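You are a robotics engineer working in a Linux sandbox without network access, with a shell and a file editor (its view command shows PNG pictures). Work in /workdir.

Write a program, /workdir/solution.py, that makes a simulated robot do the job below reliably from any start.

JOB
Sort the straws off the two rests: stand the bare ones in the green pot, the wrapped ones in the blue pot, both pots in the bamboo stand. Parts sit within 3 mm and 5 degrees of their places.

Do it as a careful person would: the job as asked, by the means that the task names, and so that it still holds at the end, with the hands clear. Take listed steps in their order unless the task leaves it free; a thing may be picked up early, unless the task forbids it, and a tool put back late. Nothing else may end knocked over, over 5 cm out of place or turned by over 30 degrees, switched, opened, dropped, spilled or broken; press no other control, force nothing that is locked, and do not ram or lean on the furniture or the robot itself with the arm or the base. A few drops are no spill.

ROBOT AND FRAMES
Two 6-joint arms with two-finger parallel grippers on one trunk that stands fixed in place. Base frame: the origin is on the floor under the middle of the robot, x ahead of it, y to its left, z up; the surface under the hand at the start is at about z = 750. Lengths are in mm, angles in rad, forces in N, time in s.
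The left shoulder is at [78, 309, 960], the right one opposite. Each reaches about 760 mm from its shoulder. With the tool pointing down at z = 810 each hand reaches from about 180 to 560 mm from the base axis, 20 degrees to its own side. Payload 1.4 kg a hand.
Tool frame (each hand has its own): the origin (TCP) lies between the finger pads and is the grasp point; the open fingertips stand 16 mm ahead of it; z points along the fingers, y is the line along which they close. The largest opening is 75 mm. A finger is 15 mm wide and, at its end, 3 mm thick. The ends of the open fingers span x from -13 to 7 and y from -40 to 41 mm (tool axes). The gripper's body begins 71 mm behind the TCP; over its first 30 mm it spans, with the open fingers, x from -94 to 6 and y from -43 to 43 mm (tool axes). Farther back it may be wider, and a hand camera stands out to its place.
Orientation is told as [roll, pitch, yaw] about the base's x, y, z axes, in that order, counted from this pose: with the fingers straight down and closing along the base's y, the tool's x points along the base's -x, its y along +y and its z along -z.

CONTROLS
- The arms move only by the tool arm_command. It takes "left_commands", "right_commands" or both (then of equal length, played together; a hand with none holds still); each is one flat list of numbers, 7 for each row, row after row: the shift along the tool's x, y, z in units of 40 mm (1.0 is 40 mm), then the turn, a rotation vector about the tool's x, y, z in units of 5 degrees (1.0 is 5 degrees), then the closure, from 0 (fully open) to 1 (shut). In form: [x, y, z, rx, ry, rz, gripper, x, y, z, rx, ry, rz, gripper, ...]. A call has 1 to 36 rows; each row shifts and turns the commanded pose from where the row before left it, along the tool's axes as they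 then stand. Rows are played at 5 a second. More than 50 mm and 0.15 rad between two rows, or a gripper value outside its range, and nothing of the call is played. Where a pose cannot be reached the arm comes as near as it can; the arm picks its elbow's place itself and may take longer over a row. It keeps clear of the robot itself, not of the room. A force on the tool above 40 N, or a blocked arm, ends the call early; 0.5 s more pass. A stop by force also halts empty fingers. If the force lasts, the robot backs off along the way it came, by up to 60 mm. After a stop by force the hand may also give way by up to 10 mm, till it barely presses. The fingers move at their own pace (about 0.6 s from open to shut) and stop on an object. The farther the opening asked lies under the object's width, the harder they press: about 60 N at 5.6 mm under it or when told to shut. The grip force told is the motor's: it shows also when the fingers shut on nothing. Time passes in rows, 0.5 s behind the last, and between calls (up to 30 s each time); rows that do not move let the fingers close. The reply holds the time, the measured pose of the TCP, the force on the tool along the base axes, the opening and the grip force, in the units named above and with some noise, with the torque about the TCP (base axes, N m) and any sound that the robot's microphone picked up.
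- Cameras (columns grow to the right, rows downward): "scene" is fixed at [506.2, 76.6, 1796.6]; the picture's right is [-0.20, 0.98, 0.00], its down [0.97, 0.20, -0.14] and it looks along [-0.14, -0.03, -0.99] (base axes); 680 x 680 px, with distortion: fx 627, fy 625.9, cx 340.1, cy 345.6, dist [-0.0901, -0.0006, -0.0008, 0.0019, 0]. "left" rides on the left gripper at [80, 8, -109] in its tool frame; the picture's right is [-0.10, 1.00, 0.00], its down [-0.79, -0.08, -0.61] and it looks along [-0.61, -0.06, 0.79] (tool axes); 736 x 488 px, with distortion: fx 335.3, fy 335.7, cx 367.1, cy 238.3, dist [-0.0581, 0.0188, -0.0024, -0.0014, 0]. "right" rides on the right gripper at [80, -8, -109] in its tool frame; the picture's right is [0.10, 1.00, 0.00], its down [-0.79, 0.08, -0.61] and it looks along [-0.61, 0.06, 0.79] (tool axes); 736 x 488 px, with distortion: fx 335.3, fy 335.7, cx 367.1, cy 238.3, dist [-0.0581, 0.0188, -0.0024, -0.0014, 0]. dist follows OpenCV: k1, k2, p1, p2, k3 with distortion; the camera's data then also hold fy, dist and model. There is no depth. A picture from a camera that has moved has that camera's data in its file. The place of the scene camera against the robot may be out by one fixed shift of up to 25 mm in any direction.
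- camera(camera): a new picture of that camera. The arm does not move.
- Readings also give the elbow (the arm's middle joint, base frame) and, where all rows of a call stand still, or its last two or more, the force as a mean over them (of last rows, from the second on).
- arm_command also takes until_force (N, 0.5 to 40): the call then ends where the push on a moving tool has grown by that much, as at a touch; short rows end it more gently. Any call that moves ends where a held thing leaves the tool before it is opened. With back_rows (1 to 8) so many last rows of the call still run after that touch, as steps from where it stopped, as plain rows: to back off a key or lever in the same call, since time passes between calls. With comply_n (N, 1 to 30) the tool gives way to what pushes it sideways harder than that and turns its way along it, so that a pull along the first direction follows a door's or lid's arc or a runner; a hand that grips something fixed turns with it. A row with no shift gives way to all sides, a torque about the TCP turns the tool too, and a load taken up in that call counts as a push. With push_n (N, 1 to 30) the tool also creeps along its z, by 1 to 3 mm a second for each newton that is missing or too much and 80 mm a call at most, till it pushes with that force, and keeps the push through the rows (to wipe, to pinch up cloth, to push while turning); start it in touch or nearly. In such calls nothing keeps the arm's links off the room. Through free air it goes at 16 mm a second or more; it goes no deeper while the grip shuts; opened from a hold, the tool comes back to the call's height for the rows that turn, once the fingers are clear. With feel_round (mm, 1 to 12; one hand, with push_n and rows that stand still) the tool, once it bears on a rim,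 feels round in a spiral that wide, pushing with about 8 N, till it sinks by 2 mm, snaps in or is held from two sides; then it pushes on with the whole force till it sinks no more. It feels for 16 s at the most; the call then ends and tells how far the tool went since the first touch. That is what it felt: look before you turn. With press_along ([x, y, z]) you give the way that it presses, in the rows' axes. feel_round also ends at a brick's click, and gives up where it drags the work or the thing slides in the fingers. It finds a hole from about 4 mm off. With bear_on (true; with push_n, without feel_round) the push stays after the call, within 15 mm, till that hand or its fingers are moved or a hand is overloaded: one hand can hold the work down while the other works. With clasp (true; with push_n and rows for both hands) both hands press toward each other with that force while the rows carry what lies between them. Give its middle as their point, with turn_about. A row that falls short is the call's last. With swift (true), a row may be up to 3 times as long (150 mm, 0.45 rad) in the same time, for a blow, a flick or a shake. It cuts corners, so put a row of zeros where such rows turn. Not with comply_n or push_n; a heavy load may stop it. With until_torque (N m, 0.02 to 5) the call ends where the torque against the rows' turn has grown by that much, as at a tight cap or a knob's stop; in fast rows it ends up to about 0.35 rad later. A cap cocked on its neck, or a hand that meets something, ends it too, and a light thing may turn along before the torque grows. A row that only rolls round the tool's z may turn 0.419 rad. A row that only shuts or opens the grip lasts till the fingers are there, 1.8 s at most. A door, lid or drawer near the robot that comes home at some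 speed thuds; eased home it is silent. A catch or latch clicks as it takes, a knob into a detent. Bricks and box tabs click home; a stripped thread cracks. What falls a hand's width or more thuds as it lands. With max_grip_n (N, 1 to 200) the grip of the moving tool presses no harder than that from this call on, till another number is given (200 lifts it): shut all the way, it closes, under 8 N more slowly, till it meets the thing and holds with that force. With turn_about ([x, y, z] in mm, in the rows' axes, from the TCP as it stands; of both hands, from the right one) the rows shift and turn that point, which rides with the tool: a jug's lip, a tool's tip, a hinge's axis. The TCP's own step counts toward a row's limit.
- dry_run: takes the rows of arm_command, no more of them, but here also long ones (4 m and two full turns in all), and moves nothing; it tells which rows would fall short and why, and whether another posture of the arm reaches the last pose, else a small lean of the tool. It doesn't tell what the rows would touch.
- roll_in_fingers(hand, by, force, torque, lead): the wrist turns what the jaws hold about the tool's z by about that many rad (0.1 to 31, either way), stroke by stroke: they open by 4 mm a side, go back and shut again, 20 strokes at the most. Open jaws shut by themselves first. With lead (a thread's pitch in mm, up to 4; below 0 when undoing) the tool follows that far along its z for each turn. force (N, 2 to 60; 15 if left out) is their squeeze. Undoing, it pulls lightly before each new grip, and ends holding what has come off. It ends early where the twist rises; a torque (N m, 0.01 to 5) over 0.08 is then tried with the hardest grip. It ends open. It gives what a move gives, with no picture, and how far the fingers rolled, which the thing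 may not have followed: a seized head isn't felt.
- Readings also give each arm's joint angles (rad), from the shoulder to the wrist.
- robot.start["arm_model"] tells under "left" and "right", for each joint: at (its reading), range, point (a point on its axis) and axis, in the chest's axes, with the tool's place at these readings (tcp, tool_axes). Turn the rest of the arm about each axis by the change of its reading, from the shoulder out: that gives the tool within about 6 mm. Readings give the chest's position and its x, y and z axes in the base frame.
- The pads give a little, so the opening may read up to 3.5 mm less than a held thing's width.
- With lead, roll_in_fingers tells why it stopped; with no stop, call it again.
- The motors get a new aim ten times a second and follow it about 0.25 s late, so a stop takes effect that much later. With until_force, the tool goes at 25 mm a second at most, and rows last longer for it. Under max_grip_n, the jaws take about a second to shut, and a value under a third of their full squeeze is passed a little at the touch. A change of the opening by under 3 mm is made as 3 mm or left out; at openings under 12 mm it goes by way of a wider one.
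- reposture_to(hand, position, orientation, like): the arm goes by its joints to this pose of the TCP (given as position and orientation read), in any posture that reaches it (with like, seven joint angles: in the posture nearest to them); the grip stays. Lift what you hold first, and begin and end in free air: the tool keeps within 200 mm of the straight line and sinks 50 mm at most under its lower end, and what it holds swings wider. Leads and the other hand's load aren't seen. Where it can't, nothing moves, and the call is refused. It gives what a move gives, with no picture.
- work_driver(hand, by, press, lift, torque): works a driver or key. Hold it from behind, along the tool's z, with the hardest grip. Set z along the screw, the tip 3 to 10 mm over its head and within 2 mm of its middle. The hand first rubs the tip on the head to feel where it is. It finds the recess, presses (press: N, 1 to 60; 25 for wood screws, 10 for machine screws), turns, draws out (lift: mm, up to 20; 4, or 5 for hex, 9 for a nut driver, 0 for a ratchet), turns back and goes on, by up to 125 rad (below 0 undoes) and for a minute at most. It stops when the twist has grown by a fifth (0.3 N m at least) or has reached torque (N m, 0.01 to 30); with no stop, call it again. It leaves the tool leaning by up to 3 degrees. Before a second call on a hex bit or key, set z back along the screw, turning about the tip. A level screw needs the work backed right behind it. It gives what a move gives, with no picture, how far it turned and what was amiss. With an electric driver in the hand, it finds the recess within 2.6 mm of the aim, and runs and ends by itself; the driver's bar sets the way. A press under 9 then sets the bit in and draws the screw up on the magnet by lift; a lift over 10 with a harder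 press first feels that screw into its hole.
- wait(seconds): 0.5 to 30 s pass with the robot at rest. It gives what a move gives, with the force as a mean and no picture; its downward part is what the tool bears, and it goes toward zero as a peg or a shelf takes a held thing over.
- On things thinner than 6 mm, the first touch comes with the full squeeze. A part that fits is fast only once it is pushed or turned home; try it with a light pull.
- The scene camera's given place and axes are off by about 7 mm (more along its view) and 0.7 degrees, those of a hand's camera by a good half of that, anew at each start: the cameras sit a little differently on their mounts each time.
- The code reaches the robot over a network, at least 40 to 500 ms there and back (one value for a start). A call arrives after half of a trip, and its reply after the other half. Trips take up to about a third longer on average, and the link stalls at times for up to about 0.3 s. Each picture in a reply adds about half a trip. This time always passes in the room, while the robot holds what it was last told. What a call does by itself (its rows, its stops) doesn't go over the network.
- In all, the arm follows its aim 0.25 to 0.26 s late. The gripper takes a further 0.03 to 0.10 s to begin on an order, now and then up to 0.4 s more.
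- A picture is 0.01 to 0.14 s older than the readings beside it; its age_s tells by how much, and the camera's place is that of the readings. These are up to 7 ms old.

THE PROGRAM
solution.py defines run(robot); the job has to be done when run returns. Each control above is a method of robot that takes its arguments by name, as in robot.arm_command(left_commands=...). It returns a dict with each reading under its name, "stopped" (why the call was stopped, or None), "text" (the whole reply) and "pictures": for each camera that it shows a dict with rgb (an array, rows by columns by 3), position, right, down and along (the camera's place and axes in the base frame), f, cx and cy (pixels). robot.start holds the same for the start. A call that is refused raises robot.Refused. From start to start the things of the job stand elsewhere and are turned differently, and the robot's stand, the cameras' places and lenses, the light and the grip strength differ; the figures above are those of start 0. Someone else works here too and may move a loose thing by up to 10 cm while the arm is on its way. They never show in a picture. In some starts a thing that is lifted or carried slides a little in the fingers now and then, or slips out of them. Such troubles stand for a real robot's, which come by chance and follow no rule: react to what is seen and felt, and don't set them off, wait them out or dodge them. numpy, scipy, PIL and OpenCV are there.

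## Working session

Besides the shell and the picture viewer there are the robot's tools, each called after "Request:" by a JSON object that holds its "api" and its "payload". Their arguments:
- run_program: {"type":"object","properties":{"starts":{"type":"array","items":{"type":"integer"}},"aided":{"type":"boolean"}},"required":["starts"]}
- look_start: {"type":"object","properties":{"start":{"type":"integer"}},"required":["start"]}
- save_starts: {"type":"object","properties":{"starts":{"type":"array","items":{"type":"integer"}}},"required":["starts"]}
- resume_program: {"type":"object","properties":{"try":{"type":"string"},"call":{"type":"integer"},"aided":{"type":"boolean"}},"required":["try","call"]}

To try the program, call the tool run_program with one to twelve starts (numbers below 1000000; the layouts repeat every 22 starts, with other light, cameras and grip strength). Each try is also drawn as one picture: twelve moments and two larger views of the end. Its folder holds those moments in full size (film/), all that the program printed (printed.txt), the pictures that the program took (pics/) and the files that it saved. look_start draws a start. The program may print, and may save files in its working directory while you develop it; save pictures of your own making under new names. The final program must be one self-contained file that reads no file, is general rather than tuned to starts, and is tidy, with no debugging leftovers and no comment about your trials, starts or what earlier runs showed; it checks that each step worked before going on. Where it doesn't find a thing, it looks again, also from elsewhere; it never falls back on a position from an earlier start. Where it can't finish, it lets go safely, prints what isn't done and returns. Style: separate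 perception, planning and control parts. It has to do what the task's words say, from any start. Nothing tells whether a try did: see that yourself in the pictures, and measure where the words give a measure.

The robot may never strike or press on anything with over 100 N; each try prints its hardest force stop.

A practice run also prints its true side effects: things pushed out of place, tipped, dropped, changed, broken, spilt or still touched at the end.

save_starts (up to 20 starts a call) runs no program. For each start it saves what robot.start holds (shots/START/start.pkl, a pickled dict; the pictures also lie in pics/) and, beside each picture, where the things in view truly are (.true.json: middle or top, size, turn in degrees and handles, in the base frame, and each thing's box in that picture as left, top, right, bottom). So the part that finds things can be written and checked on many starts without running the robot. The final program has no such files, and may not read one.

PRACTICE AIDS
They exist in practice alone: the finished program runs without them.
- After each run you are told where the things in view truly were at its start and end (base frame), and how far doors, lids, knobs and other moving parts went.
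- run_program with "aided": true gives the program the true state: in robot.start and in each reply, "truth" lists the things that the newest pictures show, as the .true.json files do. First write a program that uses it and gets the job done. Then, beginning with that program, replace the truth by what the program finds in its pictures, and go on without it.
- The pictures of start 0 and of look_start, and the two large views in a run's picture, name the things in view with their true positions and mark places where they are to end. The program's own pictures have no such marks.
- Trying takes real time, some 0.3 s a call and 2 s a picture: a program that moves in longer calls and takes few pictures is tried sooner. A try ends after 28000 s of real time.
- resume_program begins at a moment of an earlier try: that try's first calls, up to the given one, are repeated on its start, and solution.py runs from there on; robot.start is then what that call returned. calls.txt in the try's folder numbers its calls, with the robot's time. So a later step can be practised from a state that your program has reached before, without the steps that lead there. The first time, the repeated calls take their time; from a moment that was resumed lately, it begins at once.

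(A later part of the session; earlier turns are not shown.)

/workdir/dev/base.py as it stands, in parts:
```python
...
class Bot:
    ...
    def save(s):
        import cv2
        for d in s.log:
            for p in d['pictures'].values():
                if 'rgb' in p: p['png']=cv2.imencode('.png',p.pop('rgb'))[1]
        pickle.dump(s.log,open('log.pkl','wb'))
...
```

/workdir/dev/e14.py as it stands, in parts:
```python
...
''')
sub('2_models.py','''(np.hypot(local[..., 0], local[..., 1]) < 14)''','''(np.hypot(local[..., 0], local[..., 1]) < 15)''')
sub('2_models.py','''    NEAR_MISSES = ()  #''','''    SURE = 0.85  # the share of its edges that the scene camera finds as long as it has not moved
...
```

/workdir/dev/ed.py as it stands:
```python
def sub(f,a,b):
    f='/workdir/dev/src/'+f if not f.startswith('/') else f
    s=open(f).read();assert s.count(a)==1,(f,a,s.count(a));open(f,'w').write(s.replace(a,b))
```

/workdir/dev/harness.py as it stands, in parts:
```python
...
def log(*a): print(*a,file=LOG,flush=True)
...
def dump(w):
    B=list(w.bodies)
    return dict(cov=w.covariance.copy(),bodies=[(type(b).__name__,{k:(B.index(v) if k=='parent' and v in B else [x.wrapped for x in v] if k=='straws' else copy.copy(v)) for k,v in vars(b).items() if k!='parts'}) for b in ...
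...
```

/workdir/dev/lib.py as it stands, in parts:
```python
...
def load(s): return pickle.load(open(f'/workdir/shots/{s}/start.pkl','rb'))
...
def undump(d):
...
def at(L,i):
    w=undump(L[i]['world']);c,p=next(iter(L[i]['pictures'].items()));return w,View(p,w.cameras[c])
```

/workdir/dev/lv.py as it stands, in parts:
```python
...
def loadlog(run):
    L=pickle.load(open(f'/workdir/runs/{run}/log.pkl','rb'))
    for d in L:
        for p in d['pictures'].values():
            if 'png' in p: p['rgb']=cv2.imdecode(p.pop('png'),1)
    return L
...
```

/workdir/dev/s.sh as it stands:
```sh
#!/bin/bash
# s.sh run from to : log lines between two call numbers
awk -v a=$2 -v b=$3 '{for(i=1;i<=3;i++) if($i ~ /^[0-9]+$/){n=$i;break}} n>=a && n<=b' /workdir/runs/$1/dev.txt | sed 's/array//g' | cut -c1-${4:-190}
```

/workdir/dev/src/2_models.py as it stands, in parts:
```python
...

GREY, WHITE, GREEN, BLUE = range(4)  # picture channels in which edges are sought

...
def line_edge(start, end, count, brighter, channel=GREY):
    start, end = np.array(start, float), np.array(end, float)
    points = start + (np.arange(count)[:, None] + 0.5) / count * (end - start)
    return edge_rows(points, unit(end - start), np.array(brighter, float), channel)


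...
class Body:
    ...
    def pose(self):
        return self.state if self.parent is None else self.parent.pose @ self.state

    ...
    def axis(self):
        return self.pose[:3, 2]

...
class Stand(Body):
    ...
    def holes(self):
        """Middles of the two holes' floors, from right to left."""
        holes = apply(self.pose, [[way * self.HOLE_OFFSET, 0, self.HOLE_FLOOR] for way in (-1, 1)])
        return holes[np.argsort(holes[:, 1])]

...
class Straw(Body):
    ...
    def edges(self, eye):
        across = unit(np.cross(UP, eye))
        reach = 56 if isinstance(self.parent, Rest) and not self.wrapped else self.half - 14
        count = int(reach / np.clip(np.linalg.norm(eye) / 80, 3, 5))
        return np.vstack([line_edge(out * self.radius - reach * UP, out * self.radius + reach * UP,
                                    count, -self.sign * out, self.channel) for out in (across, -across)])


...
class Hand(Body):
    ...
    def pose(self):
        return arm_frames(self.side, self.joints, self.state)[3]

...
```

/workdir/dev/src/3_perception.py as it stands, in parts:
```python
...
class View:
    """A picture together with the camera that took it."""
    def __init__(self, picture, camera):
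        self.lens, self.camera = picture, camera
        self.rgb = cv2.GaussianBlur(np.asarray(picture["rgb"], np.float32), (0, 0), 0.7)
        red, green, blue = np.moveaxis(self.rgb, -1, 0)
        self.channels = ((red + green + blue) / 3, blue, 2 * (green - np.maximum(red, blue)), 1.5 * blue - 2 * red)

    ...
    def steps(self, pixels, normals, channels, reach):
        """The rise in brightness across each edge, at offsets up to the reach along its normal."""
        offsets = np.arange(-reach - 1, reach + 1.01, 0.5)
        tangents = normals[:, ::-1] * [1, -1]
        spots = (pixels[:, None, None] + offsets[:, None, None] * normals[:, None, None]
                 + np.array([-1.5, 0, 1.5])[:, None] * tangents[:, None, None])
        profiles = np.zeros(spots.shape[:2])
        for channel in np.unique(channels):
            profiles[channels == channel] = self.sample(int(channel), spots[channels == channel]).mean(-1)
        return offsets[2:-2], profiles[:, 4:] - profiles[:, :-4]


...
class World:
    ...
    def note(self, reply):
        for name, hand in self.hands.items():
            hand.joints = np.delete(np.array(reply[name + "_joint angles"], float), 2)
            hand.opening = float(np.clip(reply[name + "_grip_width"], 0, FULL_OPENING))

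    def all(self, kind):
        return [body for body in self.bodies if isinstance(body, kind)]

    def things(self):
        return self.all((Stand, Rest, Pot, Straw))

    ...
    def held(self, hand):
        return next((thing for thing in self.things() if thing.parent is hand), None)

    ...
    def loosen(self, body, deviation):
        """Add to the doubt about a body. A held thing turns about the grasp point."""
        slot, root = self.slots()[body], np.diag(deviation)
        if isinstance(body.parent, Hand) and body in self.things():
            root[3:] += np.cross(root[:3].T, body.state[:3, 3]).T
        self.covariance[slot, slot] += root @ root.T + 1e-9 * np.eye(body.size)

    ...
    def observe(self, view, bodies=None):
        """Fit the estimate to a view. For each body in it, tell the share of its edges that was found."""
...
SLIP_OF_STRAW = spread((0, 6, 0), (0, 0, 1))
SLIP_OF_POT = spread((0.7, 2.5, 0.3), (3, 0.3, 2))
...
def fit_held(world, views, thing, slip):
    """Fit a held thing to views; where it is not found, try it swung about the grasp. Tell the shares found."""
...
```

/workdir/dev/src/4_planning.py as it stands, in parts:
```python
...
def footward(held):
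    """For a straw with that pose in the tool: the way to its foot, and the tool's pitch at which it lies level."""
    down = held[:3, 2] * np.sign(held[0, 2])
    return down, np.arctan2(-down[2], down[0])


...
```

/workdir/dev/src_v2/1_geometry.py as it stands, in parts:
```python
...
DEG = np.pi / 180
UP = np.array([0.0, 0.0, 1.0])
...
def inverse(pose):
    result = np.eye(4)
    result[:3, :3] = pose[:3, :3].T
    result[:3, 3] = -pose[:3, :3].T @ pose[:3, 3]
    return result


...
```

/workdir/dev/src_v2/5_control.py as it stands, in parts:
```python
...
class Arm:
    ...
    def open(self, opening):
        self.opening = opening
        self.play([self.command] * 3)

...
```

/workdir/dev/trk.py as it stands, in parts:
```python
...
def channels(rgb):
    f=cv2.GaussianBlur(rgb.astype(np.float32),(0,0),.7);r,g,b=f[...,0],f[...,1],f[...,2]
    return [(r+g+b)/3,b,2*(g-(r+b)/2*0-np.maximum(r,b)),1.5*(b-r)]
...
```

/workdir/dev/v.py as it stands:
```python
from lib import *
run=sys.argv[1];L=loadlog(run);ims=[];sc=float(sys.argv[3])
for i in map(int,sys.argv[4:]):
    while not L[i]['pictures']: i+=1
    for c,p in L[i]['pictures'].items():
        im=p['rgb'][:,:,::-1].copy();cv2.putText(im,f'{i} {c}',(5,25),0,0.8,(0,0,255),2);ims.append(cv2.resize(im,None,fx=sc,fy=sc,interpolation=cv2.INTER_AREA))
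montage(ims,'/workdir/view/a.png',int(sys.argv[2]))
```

View /workdir/view/a.png

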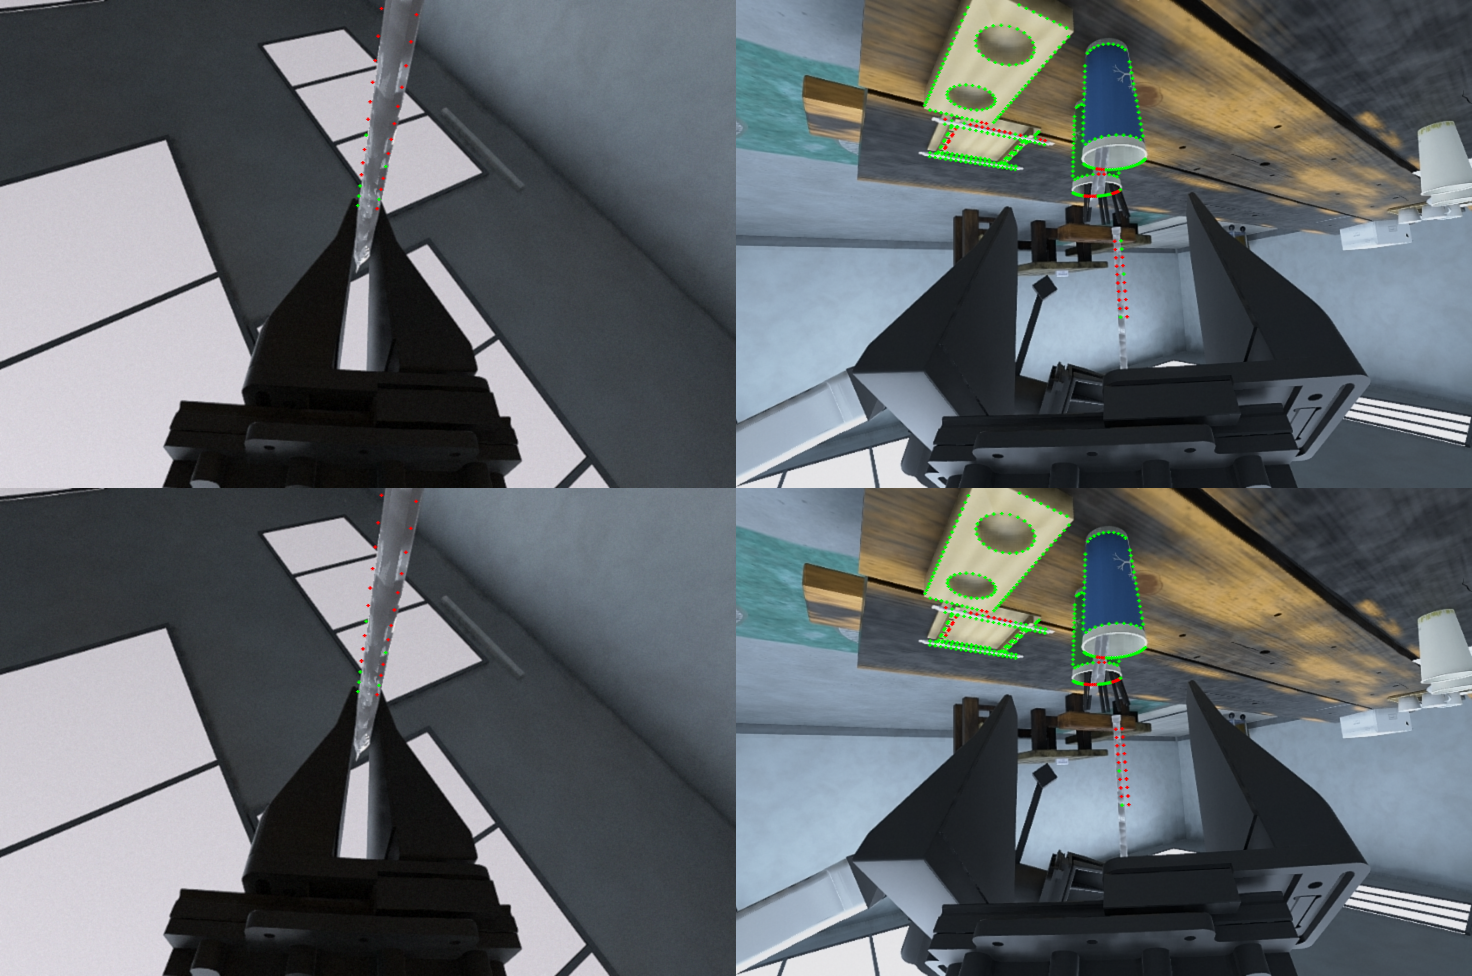

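```bash
cd /workdir/dev; ./s.sh 010_start49 84 125 200; echo; ./s.sh 010_start61 105 135 200; echo; ./s.sh 010_start61 290 425 200
```

```text
  shut 87 6.5 8.5
  91 right *bare_straw=1.00 green_pot=0.96 bare_straw=0.00 lean 26.9  
  93 left rest=1.00 *bare_straw=1.00 lean 26.6 
TROUBLE 97 the green pot is out of reach
RECOVER 97
STOCK 97
  cand True 0.0 [ 522. -674.]
  cand False 0.6 [336. 282.]
SORT 100 left bare straw drop 56  t=25
  103 left rest=1.00 bare_straw=1.00 
  shut 107 6.5 7.5
  111 right *bare_straw=0.92 green_pot=0.95 bare_straw=0.00 lean 20.0  
  114 right *bare_straw=0.46 green_pot=0.95 bare_straw=0.00 lean 19.4  
SORT 116 left bare straw drop 50  t=31
  118 left rest=1.00 bare_straw=1.00 
cpu 86 calls 335

  shut 105 6.3 9.0
  109 right *bare_straw=0.89 green_pot=0.93 lean 24.5  
  112 right *bare_straw=0.76 green_pot=0.91 lean 24.2  
SORT 114 left bare straw drop 56  t=23
  117 left rest=1.00 bare_straw=1.00 
TROUBLE 121 the left arm is held back
RECOVER 121
STOCK 122
  found blue pot [643.8 -79.4 750. ]
  cand True 0.0 [ 846. -630.]
  cand False 1.0 [488. 486.]
SORT 125 left bare straw drop 56  t=29
  128 left rest=1.00 bare_straw=1.00 
  shut 135 6.6 9.1
cpu 106 calls 424

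  shut 290 64.8 2.6
  295 left *green_pot=0.85 stand=1.00 
  299 left stand=1.00 *green_pot=0.85 
  302 left stand=1.00 *green_pot=0.94 
  305 left stand=1.00 *green_pot=0.70 
  308 left stand=1.00 *green_pot=0.81 
  311 left stand=1.00 *green_pot=0.93 
  314 left stand=1.00 *green_pot=0.91 
  321 left stand=0.99 *green_pot=0.70 
  324 left stand=1.00 *green_pot=0.83 
  327 left stand=1.00 *green_pot=0.83 
  330 left stand=0.99 *green_pot=0.91 
  333 left stand=1.00 *green_pot=0.80 
TROUBLE 334 the green pot does not go down into its place
  338 left *green_pot=0.86 stand=0.99 
  343 left stand=1.00 *green_pot=0.88 
  346 left stand=0.99 *green_pot=0.89 
  349 right green_pot=1.00 
  350 left rest=0.14 green_pot=0.92 
TROUBLE 351 the rest is not where it was
RECOVER 351
STOCK 351
  found rest [ 458.9 -461.5  750. ]
  found blue pot [644. -82. 750.]
  cand True 0.0 [ 568. -310.]
  cand False 0.8 [842.  84.]
POT 354 green pot right [ 447.9 -187.9  758. ]
  357 right green_pot=1.00 
  359 right green_pot=0.98 
  shut 364 63.9 3.8
  369 left stand=0.99 *green_pot=0.75 
  375 left stand=0.98 *green_pot=0.87 
  378 left stand=0.99 *green_pot=0.89 
  381 left stand=0.95 *green_pot=0.82 
  384 right green_pot=1.00 
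  385 left green_pot=0.90 
  placed [0.8 0.4 0.1]
POT 386 blue pot left [447.3 -63.1 758. ]
  389 left blue_pot=0.96 
  391 left blue_pot=0.94 
  shut 401 64.8 3.8
  406 right stand=0.99 *blue_pot=0.85 
  409 right stand=0.99 *blue_pot=0.83 
  412 right stand=0.97 *blue_pot=0.71 
  416 right stand=0.96 *blue_pot=0.79 
  419 left blue_pot=0.94 
  420 right blue_pot=0.89 
  placed [-0.7 -1.6  0.3]
STOCK 421
  cand True 0.0 [ 420. -110.]
  cand False 0.8 [312. 364.]
RECOVER 424
```

```bash
cd /workdir; ls runs; du -sh runs; df -h /workdir | tail -1; cat dev/lv.py
```

```text
003_start19
004_start0
005_start0
005_start14
005_start8
006_start15
007_start1
007_start2
007_start21
007_start3
007_start4
007_start9
008_start1
008_start11
009_start23
009_start28
009_start33
009_start35
009_start39
009_start42
010_start49
010_start50
010_start51
010_start54
010_start55
010_start57
010_start61
010_start64
4.2G	runs
/dev/vda        252G  5.9G   76G   8% /
import sys,pickle,cv2,numpy as np
def loadlog(run):
    L=pickle.load(open(f'/workdir/runs/{run}/log.pkl','rb'))
    for d in L:
        for p in d['pictures'].values():
            if 'png' in p: p['rgb']=cv2.imdecode(p.pop('png'),1)
    return L
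def montage(ims,path,cols=3):
    H=max(i.shape[0] for i in ims);W=max(i.shape[1] for i in ims)
    ims=[cv2.copyMakeBorder(i,0,H-i.shape[0],0,W-i.shape[1],0) for i in ims]
    while len(ims)%cols: ims.append(ims[0]*0)
    cv2.imwrite(path,np.vstack([np.hstack(ims[i:i+cols]) for i in range(0,len(ims),cols)]))
if __name__=='__main__':
    L=loadlog(sys.argv[1]);ims=[]
    P=[(i,c,p) for i,d in enumerate(L) for c,p in d['pictures'].items()]
    print([(k,i,c) for k,(i,c,p) in enumerate(P)])
    for k in map(int,sys.argv[3:]):
        i,c,p=P[k];im=p['rgb'][:,:,::-1].copy();cv2.putText(im,f'{k}:{i} {c}',(5,25),0,0.8,(0,0,255),2);ims.append(im)
    montage(ims,'/workdir/view/a.png',int(sys.argv[2]))
```

```bash
cd /workdir/dev; ./s.sh 010_start61 280 292; python v.py 010_start61 3 0.66 283 285 294 295 298 299 301 302 305 314 320 321 333 338 349 350 351 2>&1
```

```text
POT 280 green pot right [ 448.3 -187.9  758. ]
  283 right green_pot=1.00 
  285 right green_pot=1.00 
  shut 290 64.8 2.6
```

View /workdir/view/a.png

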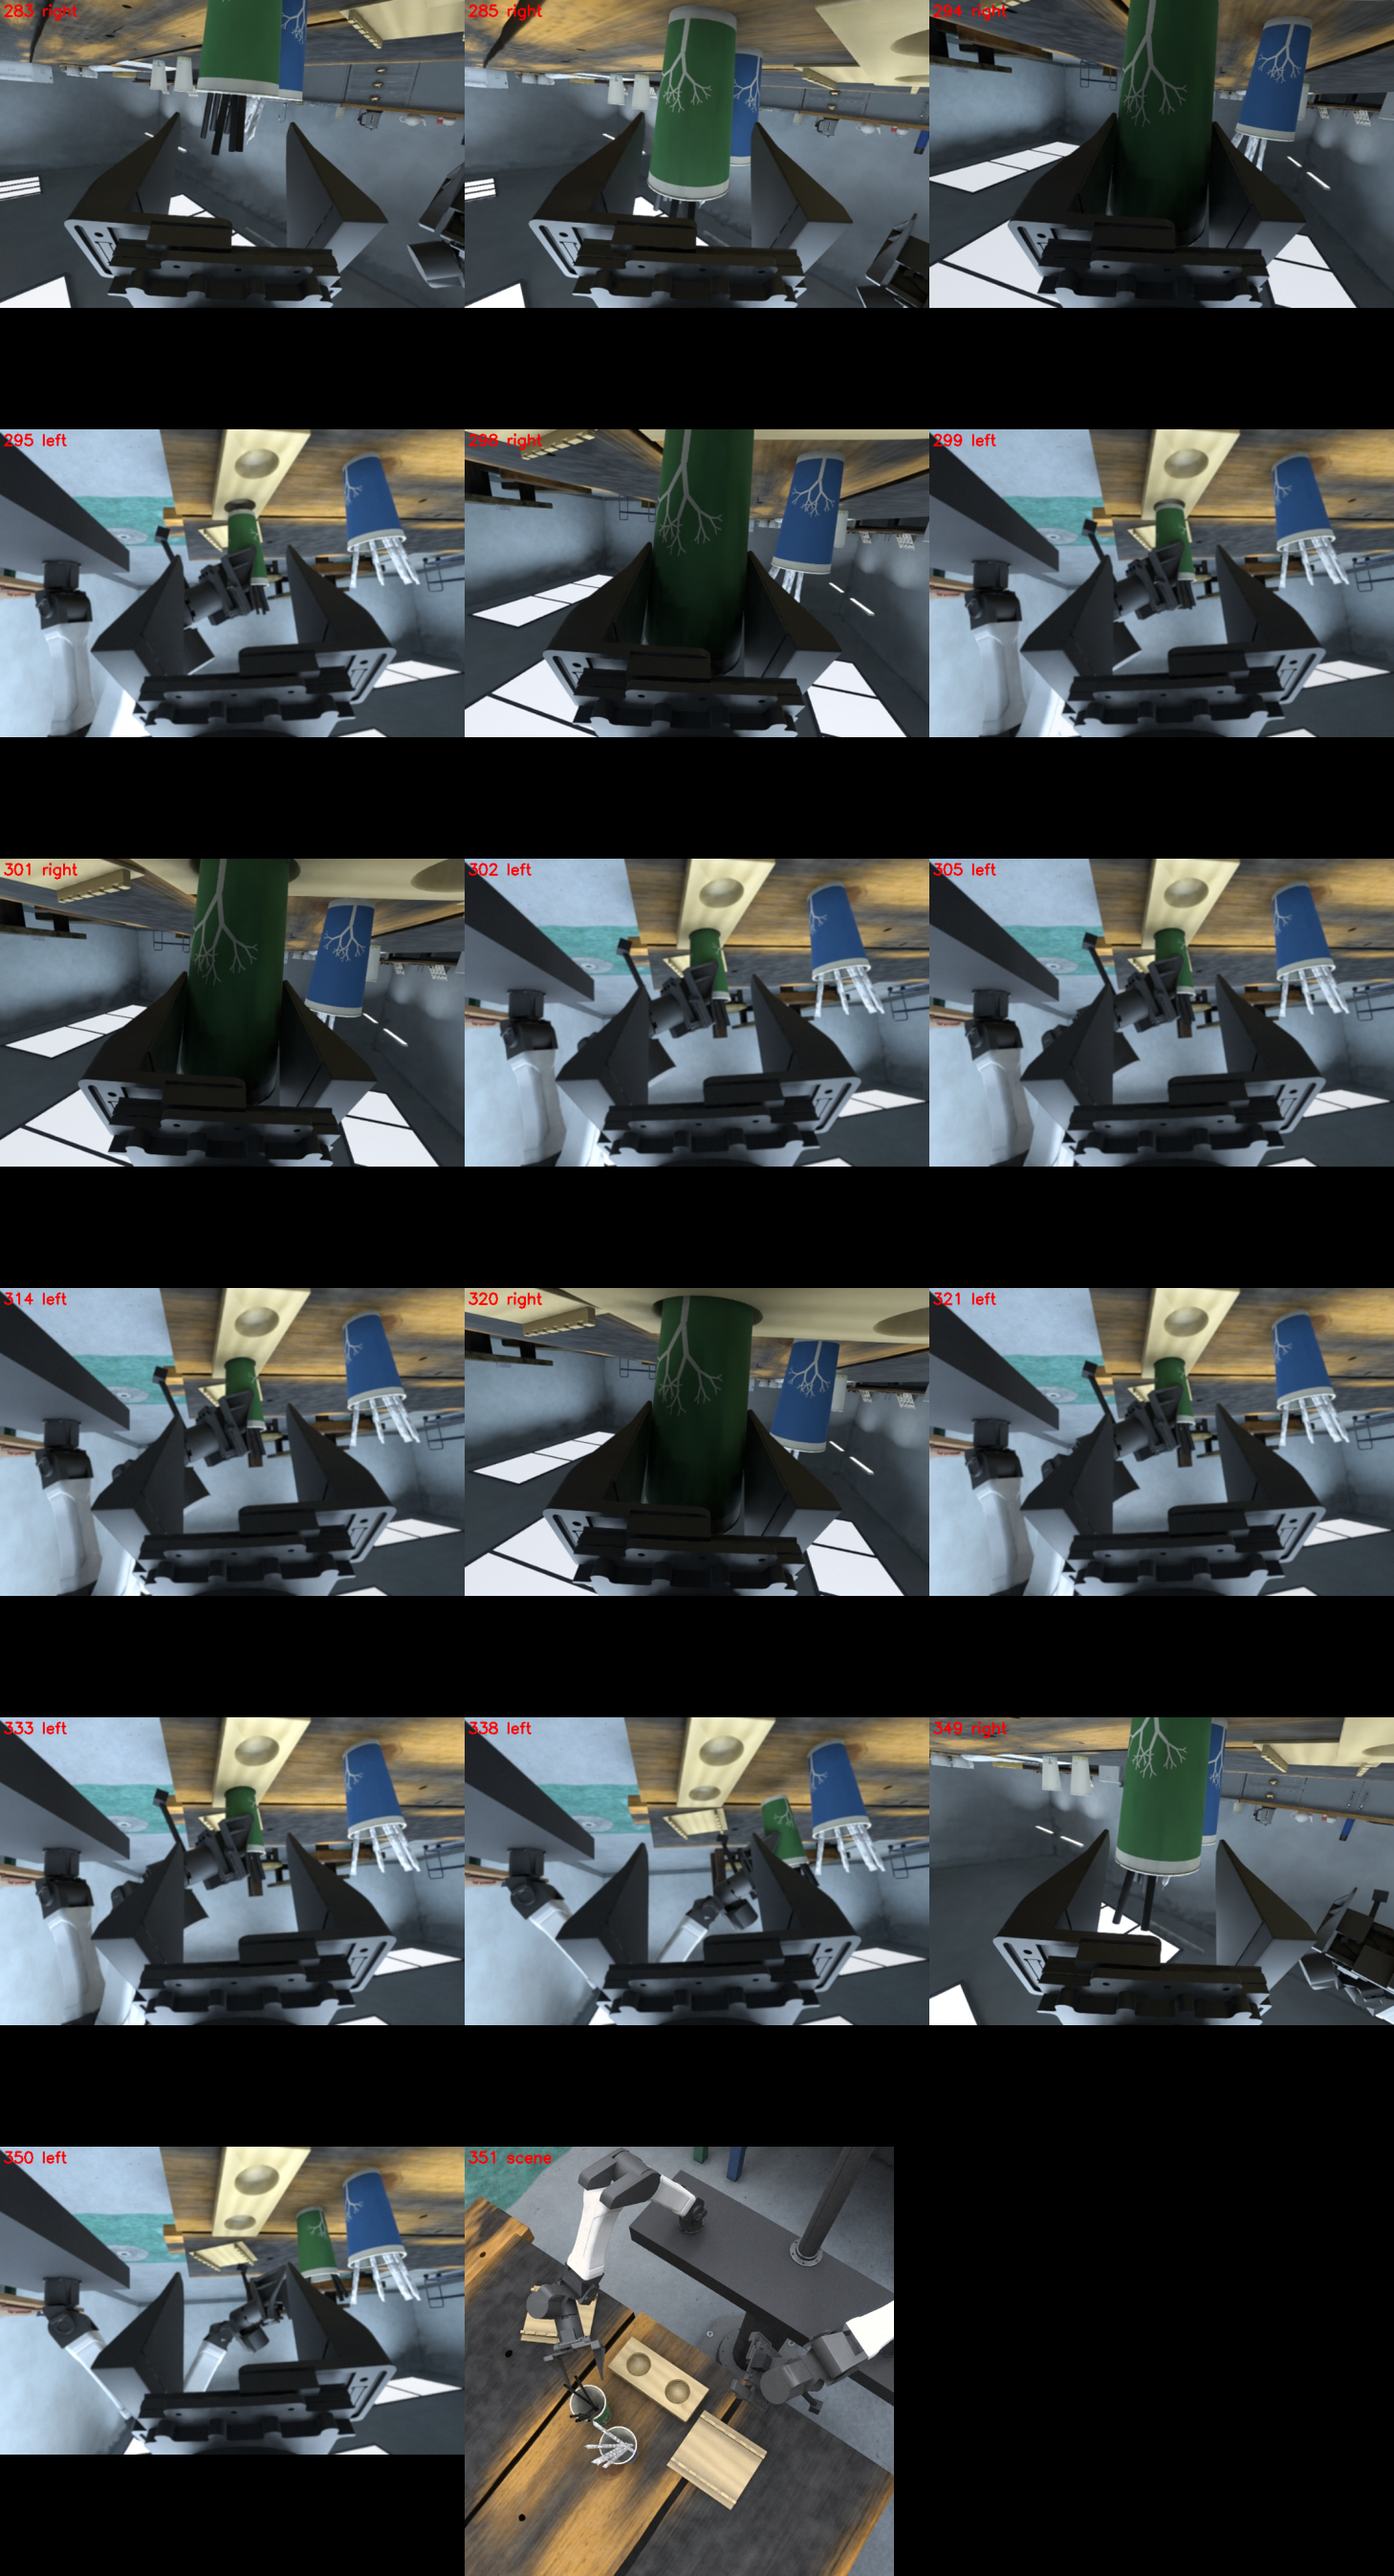

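```bash
cd /workdir/dev; cat > t20.py <<'E'
from lib import *
run,a,b=sys.argv[1],int(sys.argv[2]),int(sys.argv[3])
L=loadlog(run)
for i in range(a,b):
    if not L[i]['pictures'] or L[i-1]['pictures']: continue
    w,v=at(L,i)
    s=next((t for t in w.things() if isinstance(t.parent,Hand)),None)
    if s is None or not isinstance(s,Pot): continue
    w.note(L[i]);h=s.parent
    c2,p2=next(iter(L[i+1]['pictures'].items()));v2=View(p2,w.cameras[c2])
    sh=fit_held(w,[v,v2],s,SLIP_OF_POT/3)
    hole=min(w.all(Stand)[0].holes(),key=lambda x:np.linalg.norm(x-s.place))
    g=inverse(s.state)
    print(i,'foot-hole',s.place-hole,'tilt %.1f'%(np.arccos(s.axis[2])/DEG),'grip',g[:3,3],'pitch in pot %.1f'%(np.arccos(-g[2,2])/DEG),'hand pitch %.1f'%(np.arccos(-h.pose[2,2])/DEG),'open',h.opening,'F',L[i-1][h.name+'_force'],'%.2f'%sh.get(s,-1))
E
python t20.py 010_start61 290 425; python t20.py 010_start51 280 361
```

```text
Traceback (most recent call last):
  File "/workdir/dev/t20.py", line 9, in <module>
    w.note(L[i]);h=s.parent
    ~~~~~~^^^^^^
  File "/workdir/dev/src/3_perception.py", line 116, in note
    hand.joints = np.delete(np.array(reply[name + "_joint angles"], float), 2)
                                     ~~~~~^^^^^^^^^^^^^^^^^^^^^^^^
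KeyError: 'left_joint angles'
Traceback (most recent call last):
  File "/workdir/dev/t20.py", line 9, in <module>
    w.note(L[i]);h=s.parent
    ~~~~~~^^^^^^
  File "/workdir/dev/src/3_perception.py", line 116, in note
    hand.joints = np.delete(np.array(reply[name + "_joint angles"], float), 2)
                                     ~~~~~^^^^^^^^^^^^^^^^^^^^^^^^
KeyError: 'left_joint angles'
```

```bash
cd /workdir/dev; sed -i 's/w.note(L\[i\]);//' t20.py; python t20.py 010_start61 290 425; python t20.py 010_start51 280 361
```

```text
294 foot-hole [ 2.24 -3.84 37.89] tilt 1.7 grip [-9.02  0.24 87.38] pitch in pot 67.3 hand pitch 67.4 open 64.8 F [2.0, 0.3, -2.5] 0.85
298 foot-hole [-0.2   0.22 27.77] tilt 0.4 grip [-8.89  0.24 86.7 ] pitch in pot 67.6 hand pitch 67.5 open 64.8 F [-0.4, 0.8, 1.7] 0.85
301 foot-hole [-0.97  0.36  9.38] tilt 0.3 grip [-9.56  0.18 86.26] pitch in pot 67.5 hand pitch 67.3 open 64.8 F [0.0, 0.8, 1.6] 0.94
304 foot-hole [0.54 0.5  1.12] tilt 0.1 grip [-9.64  0.16 85.4 ] pitch in pot 67.9 hand pitch 67.9 open 64.8 F [-1.9, -0.7, 0.8] 0.73
307 foot-hole [-0.45  0.56 32.33] tilt 0.5 grip [-9.14  0.18 85.62] pitch in pot 68.2 hand pitch 67.7 open 64.8 F [0.9, 0.7, -2.4] 0.81
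310 foot-hole [ 0.45 -0.3  27.87] tilt 0.3 grip [-9.32  0.15 86.3 ] pitch in pot 68.0 hand pitch 68.1 open 64.8 F [0.4, 0.1, 1.6] 0.93
313 foot-hole [-0.08 -1.11  9.55] tilt 0.3 grip [-9.81  0.09 85.8 ] pitch in pot 68.1 hand pitch 68.1 open 64.8 F [-1.0, -0.8, 2.1] 0.91
320 foot-hole [0.1  0.07 3.41] tilt 0.5 grip [-9.36  0.15 83.19] pitch in pot 67.6 hand pitch 68.0 open 64.8 F [-1.0, 0.4, 2.8] 0.70
323 foot-hole [-1.3   0.46 31.74] tilt 0.6 grip [-9.12  0.16 85.35] pitch in pot 68.5 hand pitch 67.9 open 64.8 F [0.5, -1.0, -2.3] 0.83
326 foot-hole [-0.42  0.4  27.57] tilt 0.3 grip [-9.27  0.12 86.01] pitch in pot 68.6 hand pitch 68.3 open 64.8 F [-0.3, 0.6, 2.2] 0.83
329 foot-hole [-0.06 -0.4   9.37] tilt 0.1 grip [-9.87  0.08 85.63] pitch in pot 68.6 hand pitch 68.7 open 64.8 F [-0.3, 0.1, 2.0] 0.91
332 foot-hole [ 1.08 -0.75  3.18] tilt 0.8 grip [-9.44  0.09 83.22] pitch in pot 68.2 hand pitch 69.0 open 64.8 F [-1.9, -1.4, 1.7] 0.61
337 foot-hole [157.9   -7.89  32.72] tilt 3.0 grip [-9.45  0.17 84.27] pitch in pot 71.9 hand pitch 68.9 open 60.9 F [-3.2, 0.9, 0.2] 0.80
342 foot-hole [161.49  -4.15   1.55] tilt 0.7 grip [-10.31  -0.37  84.52] pitch in pot 73.0 hand pitch 73.6 open 60.9 F [1.1, -0.4, 1.2] 0.88
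345 foot-hole [162.07  -5.71  -6.86] tilt 0.2 grip [-9.28 -0.34 84.93] pitch in pot 73.2 hand pitch 73.4 open 60.9 F [-0.1, 1.0, 3.0] 0.89
368 foot-hole [ 1.16 -0.98 38.16] tilt 0.4 grip [-8.96 -0.21 88.48] pitch in pot 69.3 hand pitch 69.6 open 63.9 F [0.4, 0.1, -3.3] 0.75
374 foot-hole [-0.4  -0.42 28.08] tilt 0.8 grip [-9.01 -0.17 88.14] pitch in pot 69.7 hand pitch 68.9 open 63.9 F [-0.3, 0.9, 2.6] 0.87
377 foot-hole [-0.13 -1.38  8.8 ] tilt 0.8 grip [-9.15 -0.16 87.83] pitch in pot 70.0 hand pitch 69.6 open 63.9 F [-0.3, 0.2, 1.7] 0.89
380 foot-hole [0.72 0.3  0.66] tilt 0.5 grip [-8.77 -0.21 87.37] pitch in pot 70.8 hand pitch 70.4 open 63.9 F [-1.7, 0.3, 2.0] 0.82
405 foot-hole [-1.51 -2.01 36.83] tilt 0.8 grip [-7.72  0.32 85.7 ] pitch in pot 69.4 hand pitch 69.5 open 64.5 F [2.8, -1.0, -0.2] 0.87
408 foot-hole [-0.06 -0.67 31.62] tilt 0.0 grip [-7.08 -0.91 85.26] pitch in pot 69.6 hand pitch 69.6 open 64.5 F [-0.2, -0.2, 1.3] 0.83
411 foot-hole [-1.26  0.43  8.11] tilt 0.1 grip [-7.71 -0.88 85.27] pitch in pot 69.8 hand pitch 69.8 open 64.5 F [-2.1, 1.2, 1.6] 0.71
415 foot-hole [ 0.36 -0.36  0.14] tilt 0.4 grip [-7.98 -0.91 85.01] pitch in pot 70.2 hand pitch 69.9 open 64.5 F [0.1, 0.0, 1.4] 0.79
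281 foot-hole [-1.6  -0.51  8.33] tilt 0.6 grip [-7.12 -0.19 87.4 ] pitch in pot 69.2 hand pitch 68.7 open 65.1 F [-1.7, -1.2, 0.9] 0.88
285 foot-hole [ 1.98 -1.31  0.25] tilt 0.3 grip [-7.42 -0.15 86.8 ] pitch in pot 69.5 hand pitch 69.6 open 64.8 F [0.2, -0.1, 1.9] 0.92
306 foot-hole [ 0.62  1.31 36.91] tilt 1.3 grip [-10.61  -0.62  86.97] pitch in pot 70.3 hand pitch 69.8 open 64.0 F [2.4, 0.3, -2.4] 0.80
313 foot-hole [ 0.21  1.13 28.09] tilt 0.1 grip [-11.03  -0.5   87.02] pitch in pot 70.3 hand pitch 70.4 open 64.0 F [-0.4, -0.9, 2.4] 0.90
316 foot-hole [-0.24  1.46 10.19] tilt 0.2 grip [-11.56  -0.47  86.35] pitch in pot 70.2 hand pitch 70.3 open 64.0 F [-0.1, 0.3, 1.4] 0.90
319 foot-hole [0.62 2.08 0.39] tilt 0.2 grip [-11.79  -0.44  85.81] pitch in pot 70.7 hand pitch 70.8 open 64.0 F [-0.6, 0.2, -0.4] 0.88
338 foot-hole [-1.21 -0.21 37.1 ] tilt 1.3 grip [-7.38  0.5  85.74] pitch in pot 69.7 hand pitch 69.9 open 65.1 F [1.7, -0.3, -1.6] 0.78
342 foot-hole [-1.91 -0.16 29.44] tilt 0.3 grip [-7.83  0.47 85.85] pitch in pot 69.6 hand pitch 69.8 open 65.1 F [-0.3, -0.2, 1.3] 0.75
348 foot-hole [-1.01  0.68 10.04] tilt 0.4 grip [-8.43  0.48 85.01] pitch in pot 69.8 hand pitch 69.5 open 65.1 F [-0.2, -0.6, 1.5] 0.76
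352 foot-hole [ 2.   -1.64  0.42] tilt 0.1 grip [-8.92  0.53 84.37] pitch in pot 69.7 hand pitch 69.8 open 65.1 F [-1.8, 0.6, 2.1] 0.70
```

```bash
cd /workdir/dev; cat > t21.py <<'E'
from lib import *
run,h,a,b=sys.argv[1],sys.argv[2],int(sys.argv[3]),int(sys.argv[4])
L=loadlog(run)
for i in range(a,b):
    d=L[i]
    if d['pictures']: print(i,'pic',list(d['pictures']));continue
    rows=np.array(d['args'].get(h+'_commands',[0]*7)).reshape(-1,7)
    print(i,len(rows),'cmd',(rows[:,:3].sum(0)*40).round(1),(rows[:,3:6].sum(0)*5).round(1),'pos',d[h+'_position'],'ori',(np.array(d[h+'_orientation'])/DEG).round(1),'F',d[h+'_force'],'w',d[h+'_grip_width'],d[h+'_finger_force'],d['stopped'] or '')
E
python t21.py 010_start61 right 328 350; python t21.py 010_start61 left 114 136
```

```text
328 6 cmd [17.4  0.2  6.5] [-0.2 -0.3 -0. ] pos [432.6, -188.7, 856.2] ori [ -4.2 -69.  -12. ] F [-0.3, 0.1, 2.0] w 64.8 3.5 
329 pic ['right']
330 pic ['left']
331 4 cmd [9.7 0.8 3.6] [-0.   0.1 -0. ] pos [433.1, -188.4, 847.2] ori [ -3.9 -69.3 -12.4] F [-1.9, -1.4, 1.7] w 64.8 3.6 
332 pic ['right']
333 pic ['left']
334 6 cmd [-29.   -1.  -10.5] [ 0. -0.  0.] pos [433.6, -190.3, 876.6] ori [ -3.5 -69.3 -12.4] F [0.1, -0.1, -3.4] w 64.8 3.0 
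335 3 cmd [-1.5 -0.1 -0.6] [ 0. -0.  0.] pos [433.8, -189.6, 879.1] ori [ -3.4 -69.3 -12.5] F [1.1, 0.6, -1.3] w 64.8 3.3 
336 35 cmd [-46.6 -57.2 141.1] [-62.   -2.4 -25. ] pos [601.9, -201.7, 876.7] ori [ -8.2 -68.9  58.5] F [-3.2, 0.9, 0.2] w 60.9 5.4 
337 pic ['right']
338 pic ['left']
339 4 cmd [ 0.5 -1.8 -0.4] [-0.1 -4.5 -1.3] pos [602.3, -203.8, 876.1] ori [-15.  -72.4  65.7] F [-0.5, 0.1, 1.9] w 60.9 5.5 
340 3 cmd [-1.5 -0.9  0.2] [ 0.1 -0.6  0.3] pos [604.1, -203.5, 877.3] ori [-14.3 -73.4  65.2] F [-0.3, -0.4, 2.1] w 60.9 5.2 
341 8 cmd [31.3  2.6  7.9] [ 0.3  0.4 -0.1] pos [602.9, -203.7, 845.4] ori [-13.3 -73.3  64.2] F [1.1, -0.4, 1.2] w 60.9 5.7 
342 pic ['right']
343 pic ['left']
344 4 cmd [9.8 0.8 3.4] [ 0.2  0.6 -0.4] pos [602.9, -202.9, 836.9] ori [-14.9 -73.1  65.5] F [-0.1, 1.0, 3.0] w 60.9 5.3 
345 pic ['right']
346 pic ['left']
347 3 cmd [0. 0. 0.] [0. 0. 0.] pos [603.8, -203.2, 836.9] ori [-15.7 -72.8  66.4] F [-3.2, -0.6, 1.5] w 75.0 0.1 
348 14 cmd [-20.3  -3.2 -67.3] [-0.   0.2 -0.1] pos [566.6, -248.6, 873.1] ori [-14.9 -72.7  65.4] F [2.0, 0.4, -2.0] w 75.0 0.1 
349 pic ['right']
114 6 cmd [-52.8  -2.4 -25.2] [ 0.  -0.6 -0.3] pos [564.3, -162.5, 1036.9] ori [-176.7  -64.7  133.2] F [4.1, -3.5, -1.4] w 27.3 0.1 
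115 36 cmd [ 71.9 200.8 -59.4] [-45.9  83.8 -22. ] pos [569.3, 92.7, 830.5] ori [ -2.8 -25.5   3.9] F [-6.9, 2.6, -0.4] w 27.3 0.0 
116 1 cmd [0. 0. 0.] [0. 0. 0.] pos [569.4, 92.8, 830.6] ori [ -2.8 -25.5   4. ] F [-5.6, 2.8, 0.2] w 27.3 0.1 
117 pic ['left']
118 4 cmd [-12.4   0.4  28.7] [-0.1  0.1  0.1] pos [593.8, 94.1, 810.6] ori [ -2.6 -25.6   4. ] F [-6.7, 2.5, -0.4] w 27.3 0.0 
119 4 cmd [ 2.2  0.6 14.2] [0.  0.4 0.4] pos [595.5, 94.7, 796.4] ori [ -2.5 -25.    3.5] F [-6.5, 1.9, -0.4] w 27.3 0.1 
120 3 cmd [-3.1 -0.   0.5] [-0.1 -0.4 -0. ] pos [600.4, 93.8, 797.3] ori [ -2.6 -25.5   3.6] F [-3.8, 2.1, 0.6] w 27.3 0.0 
121 3 cmd [ 1.5  1.6 -0.7] [-0.2  0.1 -0.1] pos [595.8, 96.3, 792.9] ori [ -2.2 -24.6   3.5] F [6.0, -3.5, -0.7] w 27.3 0.1 
122 11 cmd [ -5.6  -1.3 -52.4] [ 0.  0. -0.] pos [580.7, 95.3, 843.0] ori [ -2.4 -25.1   3.2] F [7.8, -3.9, -0.8] w 27.3 0.0 
123 24 cmd [  47.5  615.8 -186.8] [-17.5  15.4 -49. ] pos [251.9, 562.7, 1017.2] ori [  0.3 -10.4  55.1] F [1.5, 2.5, 1.1] w 27.3 0.1 
124 1 cmd [0 0 0] [0 0 0] pos [251.8, 562.5, 1017.2] ori [  0.3 -10.4  55.1] F [1.5, 2.1, 0.7] w 27.3 0.1 
125 pic ['scene']
126 1 cmd [0 0 0] [0 0 0] pos [251.6, 562.3, 1017.3] ori [  0.3 -10.4  55.1] F [0.8, 0.8, 1.1] w 27.3 0.1 
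127 24 cmd [  -7.8 -615.9  190.7] [ 17.9 -15.3  48.8] pos [566.5, 94.1, 825.6] ori [ -2.4 -24.9   3.4] F [6.2, -3.3, -0.2] w 27.3 0.1 
128 pic ['left']
129 4 cmd [-14.    0.4  27. ] [ 0.  -0.2 -0. ] pos [593.8, 94.2, 811.7] ori [ -2.7 -25.8   4. ] F [-7.5, 3.0, 0.5] w 27.3 0.0 
130 4 cmd [ 0.3  0.4 13.3] [0.1 0.3 0.3] pos [600.5, 93.9, 799.3] ori [ -2.6 -25.6   3.7] F [-6.3, 1.9, -0.2] w 27.3 0.1 
131 3 cmd [ 1.   1.5 -0.1] [-0.1  0.1 -0. ] pos [597.2, 96.4, 795.1] ori [ -2.3 -24.9   3.6] F [5.1, -2.3, -1.1] w 27.3 0.1 
132 3 cmd [-3.9 -2.1 -2.7] [ 0.3 -0.7 -0.1] pos [599.0, 94.3, 800.3] ori [ -2.5 -25.6   3.6] F [-2.2, 0.8, -0.5] w 27.3 0.0 
133 5 cmd [ 5.2  1.1 17.6] [ 0.1  0.  -0.1] pos [601.3, 95.2, 784.4] ori [ -2.5 -25.5   3.7] F [-7.2, 2.0, 0.6] w 27.3 0.0 
134 3 cmd [-0.1 -0.7  2.3] [ 0.2 -0.1 -0. ] pos [602.5, 94.8, 782.2] ori [ -2.7 -25.6   3.8] F [-7.0, 1.1, 1.0] w 27.3 0.1 
135 5 cmd [0. 0. 0.] [0. 0. 0.] pos [601.7, 95.2, 779.1] ori [ -3.1 -25.4   3.7] F [5.9, -2.1, -0.7] w 6.6 9.1 
```

```bash
cd /workdir/dev; cp -r src src_v3; cat ed.py; cat > mkset.py <<'E'
from lib import *
import os
out=[]
for run in sorted(os.listdir('/workdir/runs')):
    if run<'009' or not os.path.exists(f'/workdir/runs/{run}/log.pkl'): continue
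    L=pickle.load(open(f'/workdir/runs/{run}/log.pkl','rb'))
    for i in range(1,len(L)-1):
        if 'world' not in L[i] or L[i-1]['pictures'] or not L[i+1]['pictures']: continue
        if 'scene' in L[i]['pictures'] or 'scene' in L[i+1]['pictures']: continue
        w=undump(L[i]['world'])
        s=next((t for t in w.things() if isinstance(t.parent,Hand)),None)
        if s is None: continue
        out.append((run,i,s.name,L[i]['world'],L[i]['pictures'],L[i+1]['pictures']))
pickle.dump(out,open('/workdir/dev/held.pkl','wb'));print(collections.Counter(o[2] for o in out))
E
python mkset.py; ls -la held.pkl
```

```text
def sub(f,a,b):
    f='/workdir/dev/src/'+f if not f.startswith('/') else f
    s=open(f).read();assert s.count(a)==1,(f,a,s.count(a));open(f,'w').write(s.replace(a,b))
Counter({'bare straw': 193, 'wrapped straw': 134, 'green pot': 95, 'blue pot': 81})
-rw-r--r-- 1 agent agent 556295984 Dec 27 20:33 held.pkl
```

```bash
cd /workdir/dev; python - <<'E'
from ed import sub
sub('2_models.py',"GREY, WHITE, GREEN, BLUE = range(4)  # picture channels in which edges are sought",
"GREY, WHITE, GREEN, BLUE, EITHER = range(5)  # picture channels for edges; in the last, either side may be the brighter")
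sub('2_models.py',"""        return np.vstack([line_edge(out * self.radius - reach * UP, out * self.radius + reach * UP,
                                    count, -self.sign * out, self.channel) for out in (across, -across)])""",
"""        channel = EITHER if self.wrapped and isinstance(self.parent, Hand) else self.channel  # white is dark against lamps
        return np.vstack([line_edge(out * self.radius - reach * UP, out * self.radius + reach * UP,
                                    count, -self.sign * out, channel) for out in (across, -across)])""")
sub('3_perception.py',"""        self.channels = ((red + green + blue) / 3, blue, 2 * (green - np.maximum(red, blue)), 1.5 * blue - 2 * red)""",
"""        self.channels = {GREY: (red + green + blue) / 3, WHITE: blue, EITHER: blue,
                         GREEN: 2 * (green - np.maximum(red, blue)), BLUE: 1.5 * blue - 2 * red}""")
sub('3_perception.py',"""        return offsets[2:-2], profiles[:, 4:] - profiles[:, :-4]""",
"""        rises = profiles[:, 4:] - profiles[:, :-4]
        return offsets[2:-2], np.where(channels[:, None] == EITHER, abs(rises), rises)""")
E
cat > t22.py <<'E'
from lib import *
import lib
D=pickle.load(open('held.pkl','rb'))
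def views(w,o):
    out=[]
    for P in o[4:6]:
        c,p=next(iter(P.items()));p=dict(p);p['rgb']=cv2.imdecode(p.pop('png'),1);out.append(View(p,w.cameras[c]))
    return out
if __name__=='__main__':
  kind=sys.argv[1];R=[]
  for k,o in enumerate(D):
    if kind not in o[2]: continue
    row=[k]
    for order in (1,-1):
        w=undump(o[3]);V=views(w,o);s=next(t for t in w.things() if isinstance(t.parent,Hand));l0=footward(s.state)[1]
        w.loosen(s,SLIP_OF_STRAW);sh=[w.observe(v).get(s,-1) for v in V[::order]][::order]
        row+=[*sh,(footward(s.state)[1]-l0)/DEG]
    R.append(row)
  R=np.array(R);np.save(f'r_{kind}.npy',R)
  print(kind,len(R));print(np.percentile(R[:,1:],[0,2,5,10,25,50,75,95,98,100],axis=0))
  for r in R:
    if min(r[2],r[5])<0.6 or max(abs(r[3]),abs(r[6]))>3: print(D[int(r[0])][:2],r)
E
(python t22.py wrapped > o1.txt & python t22.py bare > o2.txt; wait); cat o1.txt o2.txt
```

```text
wrapped 134
[[ 0.42 -1.   -2.92  0.38 -1.   -5.07]
 [ 0.77  0.55 -2.17  0.72  0.52 -2.8 ]
 [ 0.79  0.65 -0.88  0.76  0.61 -1.82]
 [ 0.82  0.71 -0.62  0.79  0.7  -0.72]
 [ 0.88  0.81 -0.32  0.88  0.81 -0.38]
 [ 0.96  0.89 -0.03  0.92  0.89 -0.05]
 [ 0.96  1.    0.24  0.96  1.    0.21]
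 [ 1.    1.    1.39  1.    1.    1.14]
 [ 1.    1.    4.26  1.    1.    3.45]
 [ 1.    1.    8.1   1.    1.    5.94]]
('009_start28', 285) [55.    1.    0.56  5.81  0.96  0.61  5.94]
('009_start42', 205) [201.     0.96   0.83   3.21   1.     0.83   3.28]
('009_start42', 243) [206.     0.83   0.94   0.03   0.87   0.56  -4.96]
('010_start50', 239) [273.     1.     1.     4.99   1.     1.     5.04]
('010_start51', 256) [315.     0.91   0.67   8.1    0.82   0.79  -0.48]
('010_start54', 341) [352.     0.81   0.24   3.63   0.69   1.     0.03]
('010_start54', 373) [354.     1.    -1.    -0.03   1.    -1.    -0.08]
('010_start57', 282) [406.     1.     0.55  -1.43   1.     0.56  -1.28]
('010_start57', 311) [408.     0.96   0.56   1.15   0.96   0.56   1.22]
('010_start61', 206) [436.     0.86   0.71   3.88   0.81   0.71   3.76]
('010_start61', 274) [444.     0.91   1.     0.06   0.91   0.44   0.19]
('010_start64', 232) [492.     1.     0.81   0.05   0.82   0.62  -5.07]
('010_start64', 247) [494.     0.95   0.94   0.44   0.95   0.39   1.29]
bare 193
[[ 0.27  0.33 -9.96  0.27  0.25 -5.37]
 [ 0.49  0.36 -1.98  0.42  0.4  -2.66]
 [ 0.56  0.54 -1.18  0.5   0.5  -1.26]
 [ 0.67  0.64 -0.71  0.61  0.64 -0.61]
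 [ 0.77  0.81 -0.31  0.75  0.81 -0.21]
 [ 0.83  0.93 -0.05  0.82  0.93 -0.01]
 [ 0.92  1.    0.16  0.91  1.    0.2 ]
 [ 1.    1.    1.42  1.    1.    2.44]
 [ 1.    1.    2.48  1.    1.    3.28]
 [ 1.    1.   10.05  1.    1.   10.17]]
('009_start23', 43) [0.   0.91 1.   3.09 0.91 1.   3.11]
('009_start28', 124) [42.    0.77  0.9  10.05  0.77  0.9  10.17]
('009_start28', 146) [46.    0.8   0.4   2.79  0.8   0.4   2.79]
('009_start33', 630) [130.     0.27   0.35   0.     0.27   0.31   0.  ]
('009_start35', 145) [143.     0.61   0.56  -1.12   0.61   0.56   1.26]
('009_start35', 183) [147.     0.62   0.56  -1.87   0.47   0.56   2.77]
('009_start39', 157) [171.     0.78   0.33   0.75   0.78   0.33   0.79]
('009_start42', 152) [200.     0.88   0.47  -0.14   0.86   0.47  -2.12]
('010_start49', 90) [225.     0.83   1.     7.01   0.83   1.     7.12]
('010_start49', 113) [227.     0.75   0.46  -0.65   0.75   0.46   4.16]
('010_start49', 132) [229.     0.7    0.36  -0.95   0.89   0.5   -5.37]
('010_start49', 147) [231.     0.83   0.5    0.46   0.89   0.64   2.58]
('010_start49', 162) [233.     0.75   0.36  -0.34   0.75   0.4   -0.34]
('010_start50', 122) [262.     0.9    0.57  -0.36   0.95   0.57  -0.25]
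('010_start50', 137) [264.     0.86   0.57  -0.49   0.91   0.57  -0.08]
('010_start50', 155) [266.     0.94   0.36   0.36   0.94   0.43   0.36]
('010_start51', 111) [301.     1.     0.67   1.14   1.     0.25  -0.13]
('010_start51', 126) [303.     0.89   0.75  -0.7    0.5    0.5    4.79]
('010_start54', 103) [335.     0.85   0.96  -3.49   0.81   0.96  -3.49]
('010_start54', 230) [344.     0.57   0.36  -9.96   0.35   0.86   0.51]
('010_start55', 152) [375.     0.83   0.56  -0.79   0.78   0.56  -1.34]
('010_start55', 181) [377.     0.81   0.57   2.08   0.56   0.5   -4.69]
('010_start61', 172) [433.     0.87   0.6   -3.12   0.86   0.6   -2.95]
```

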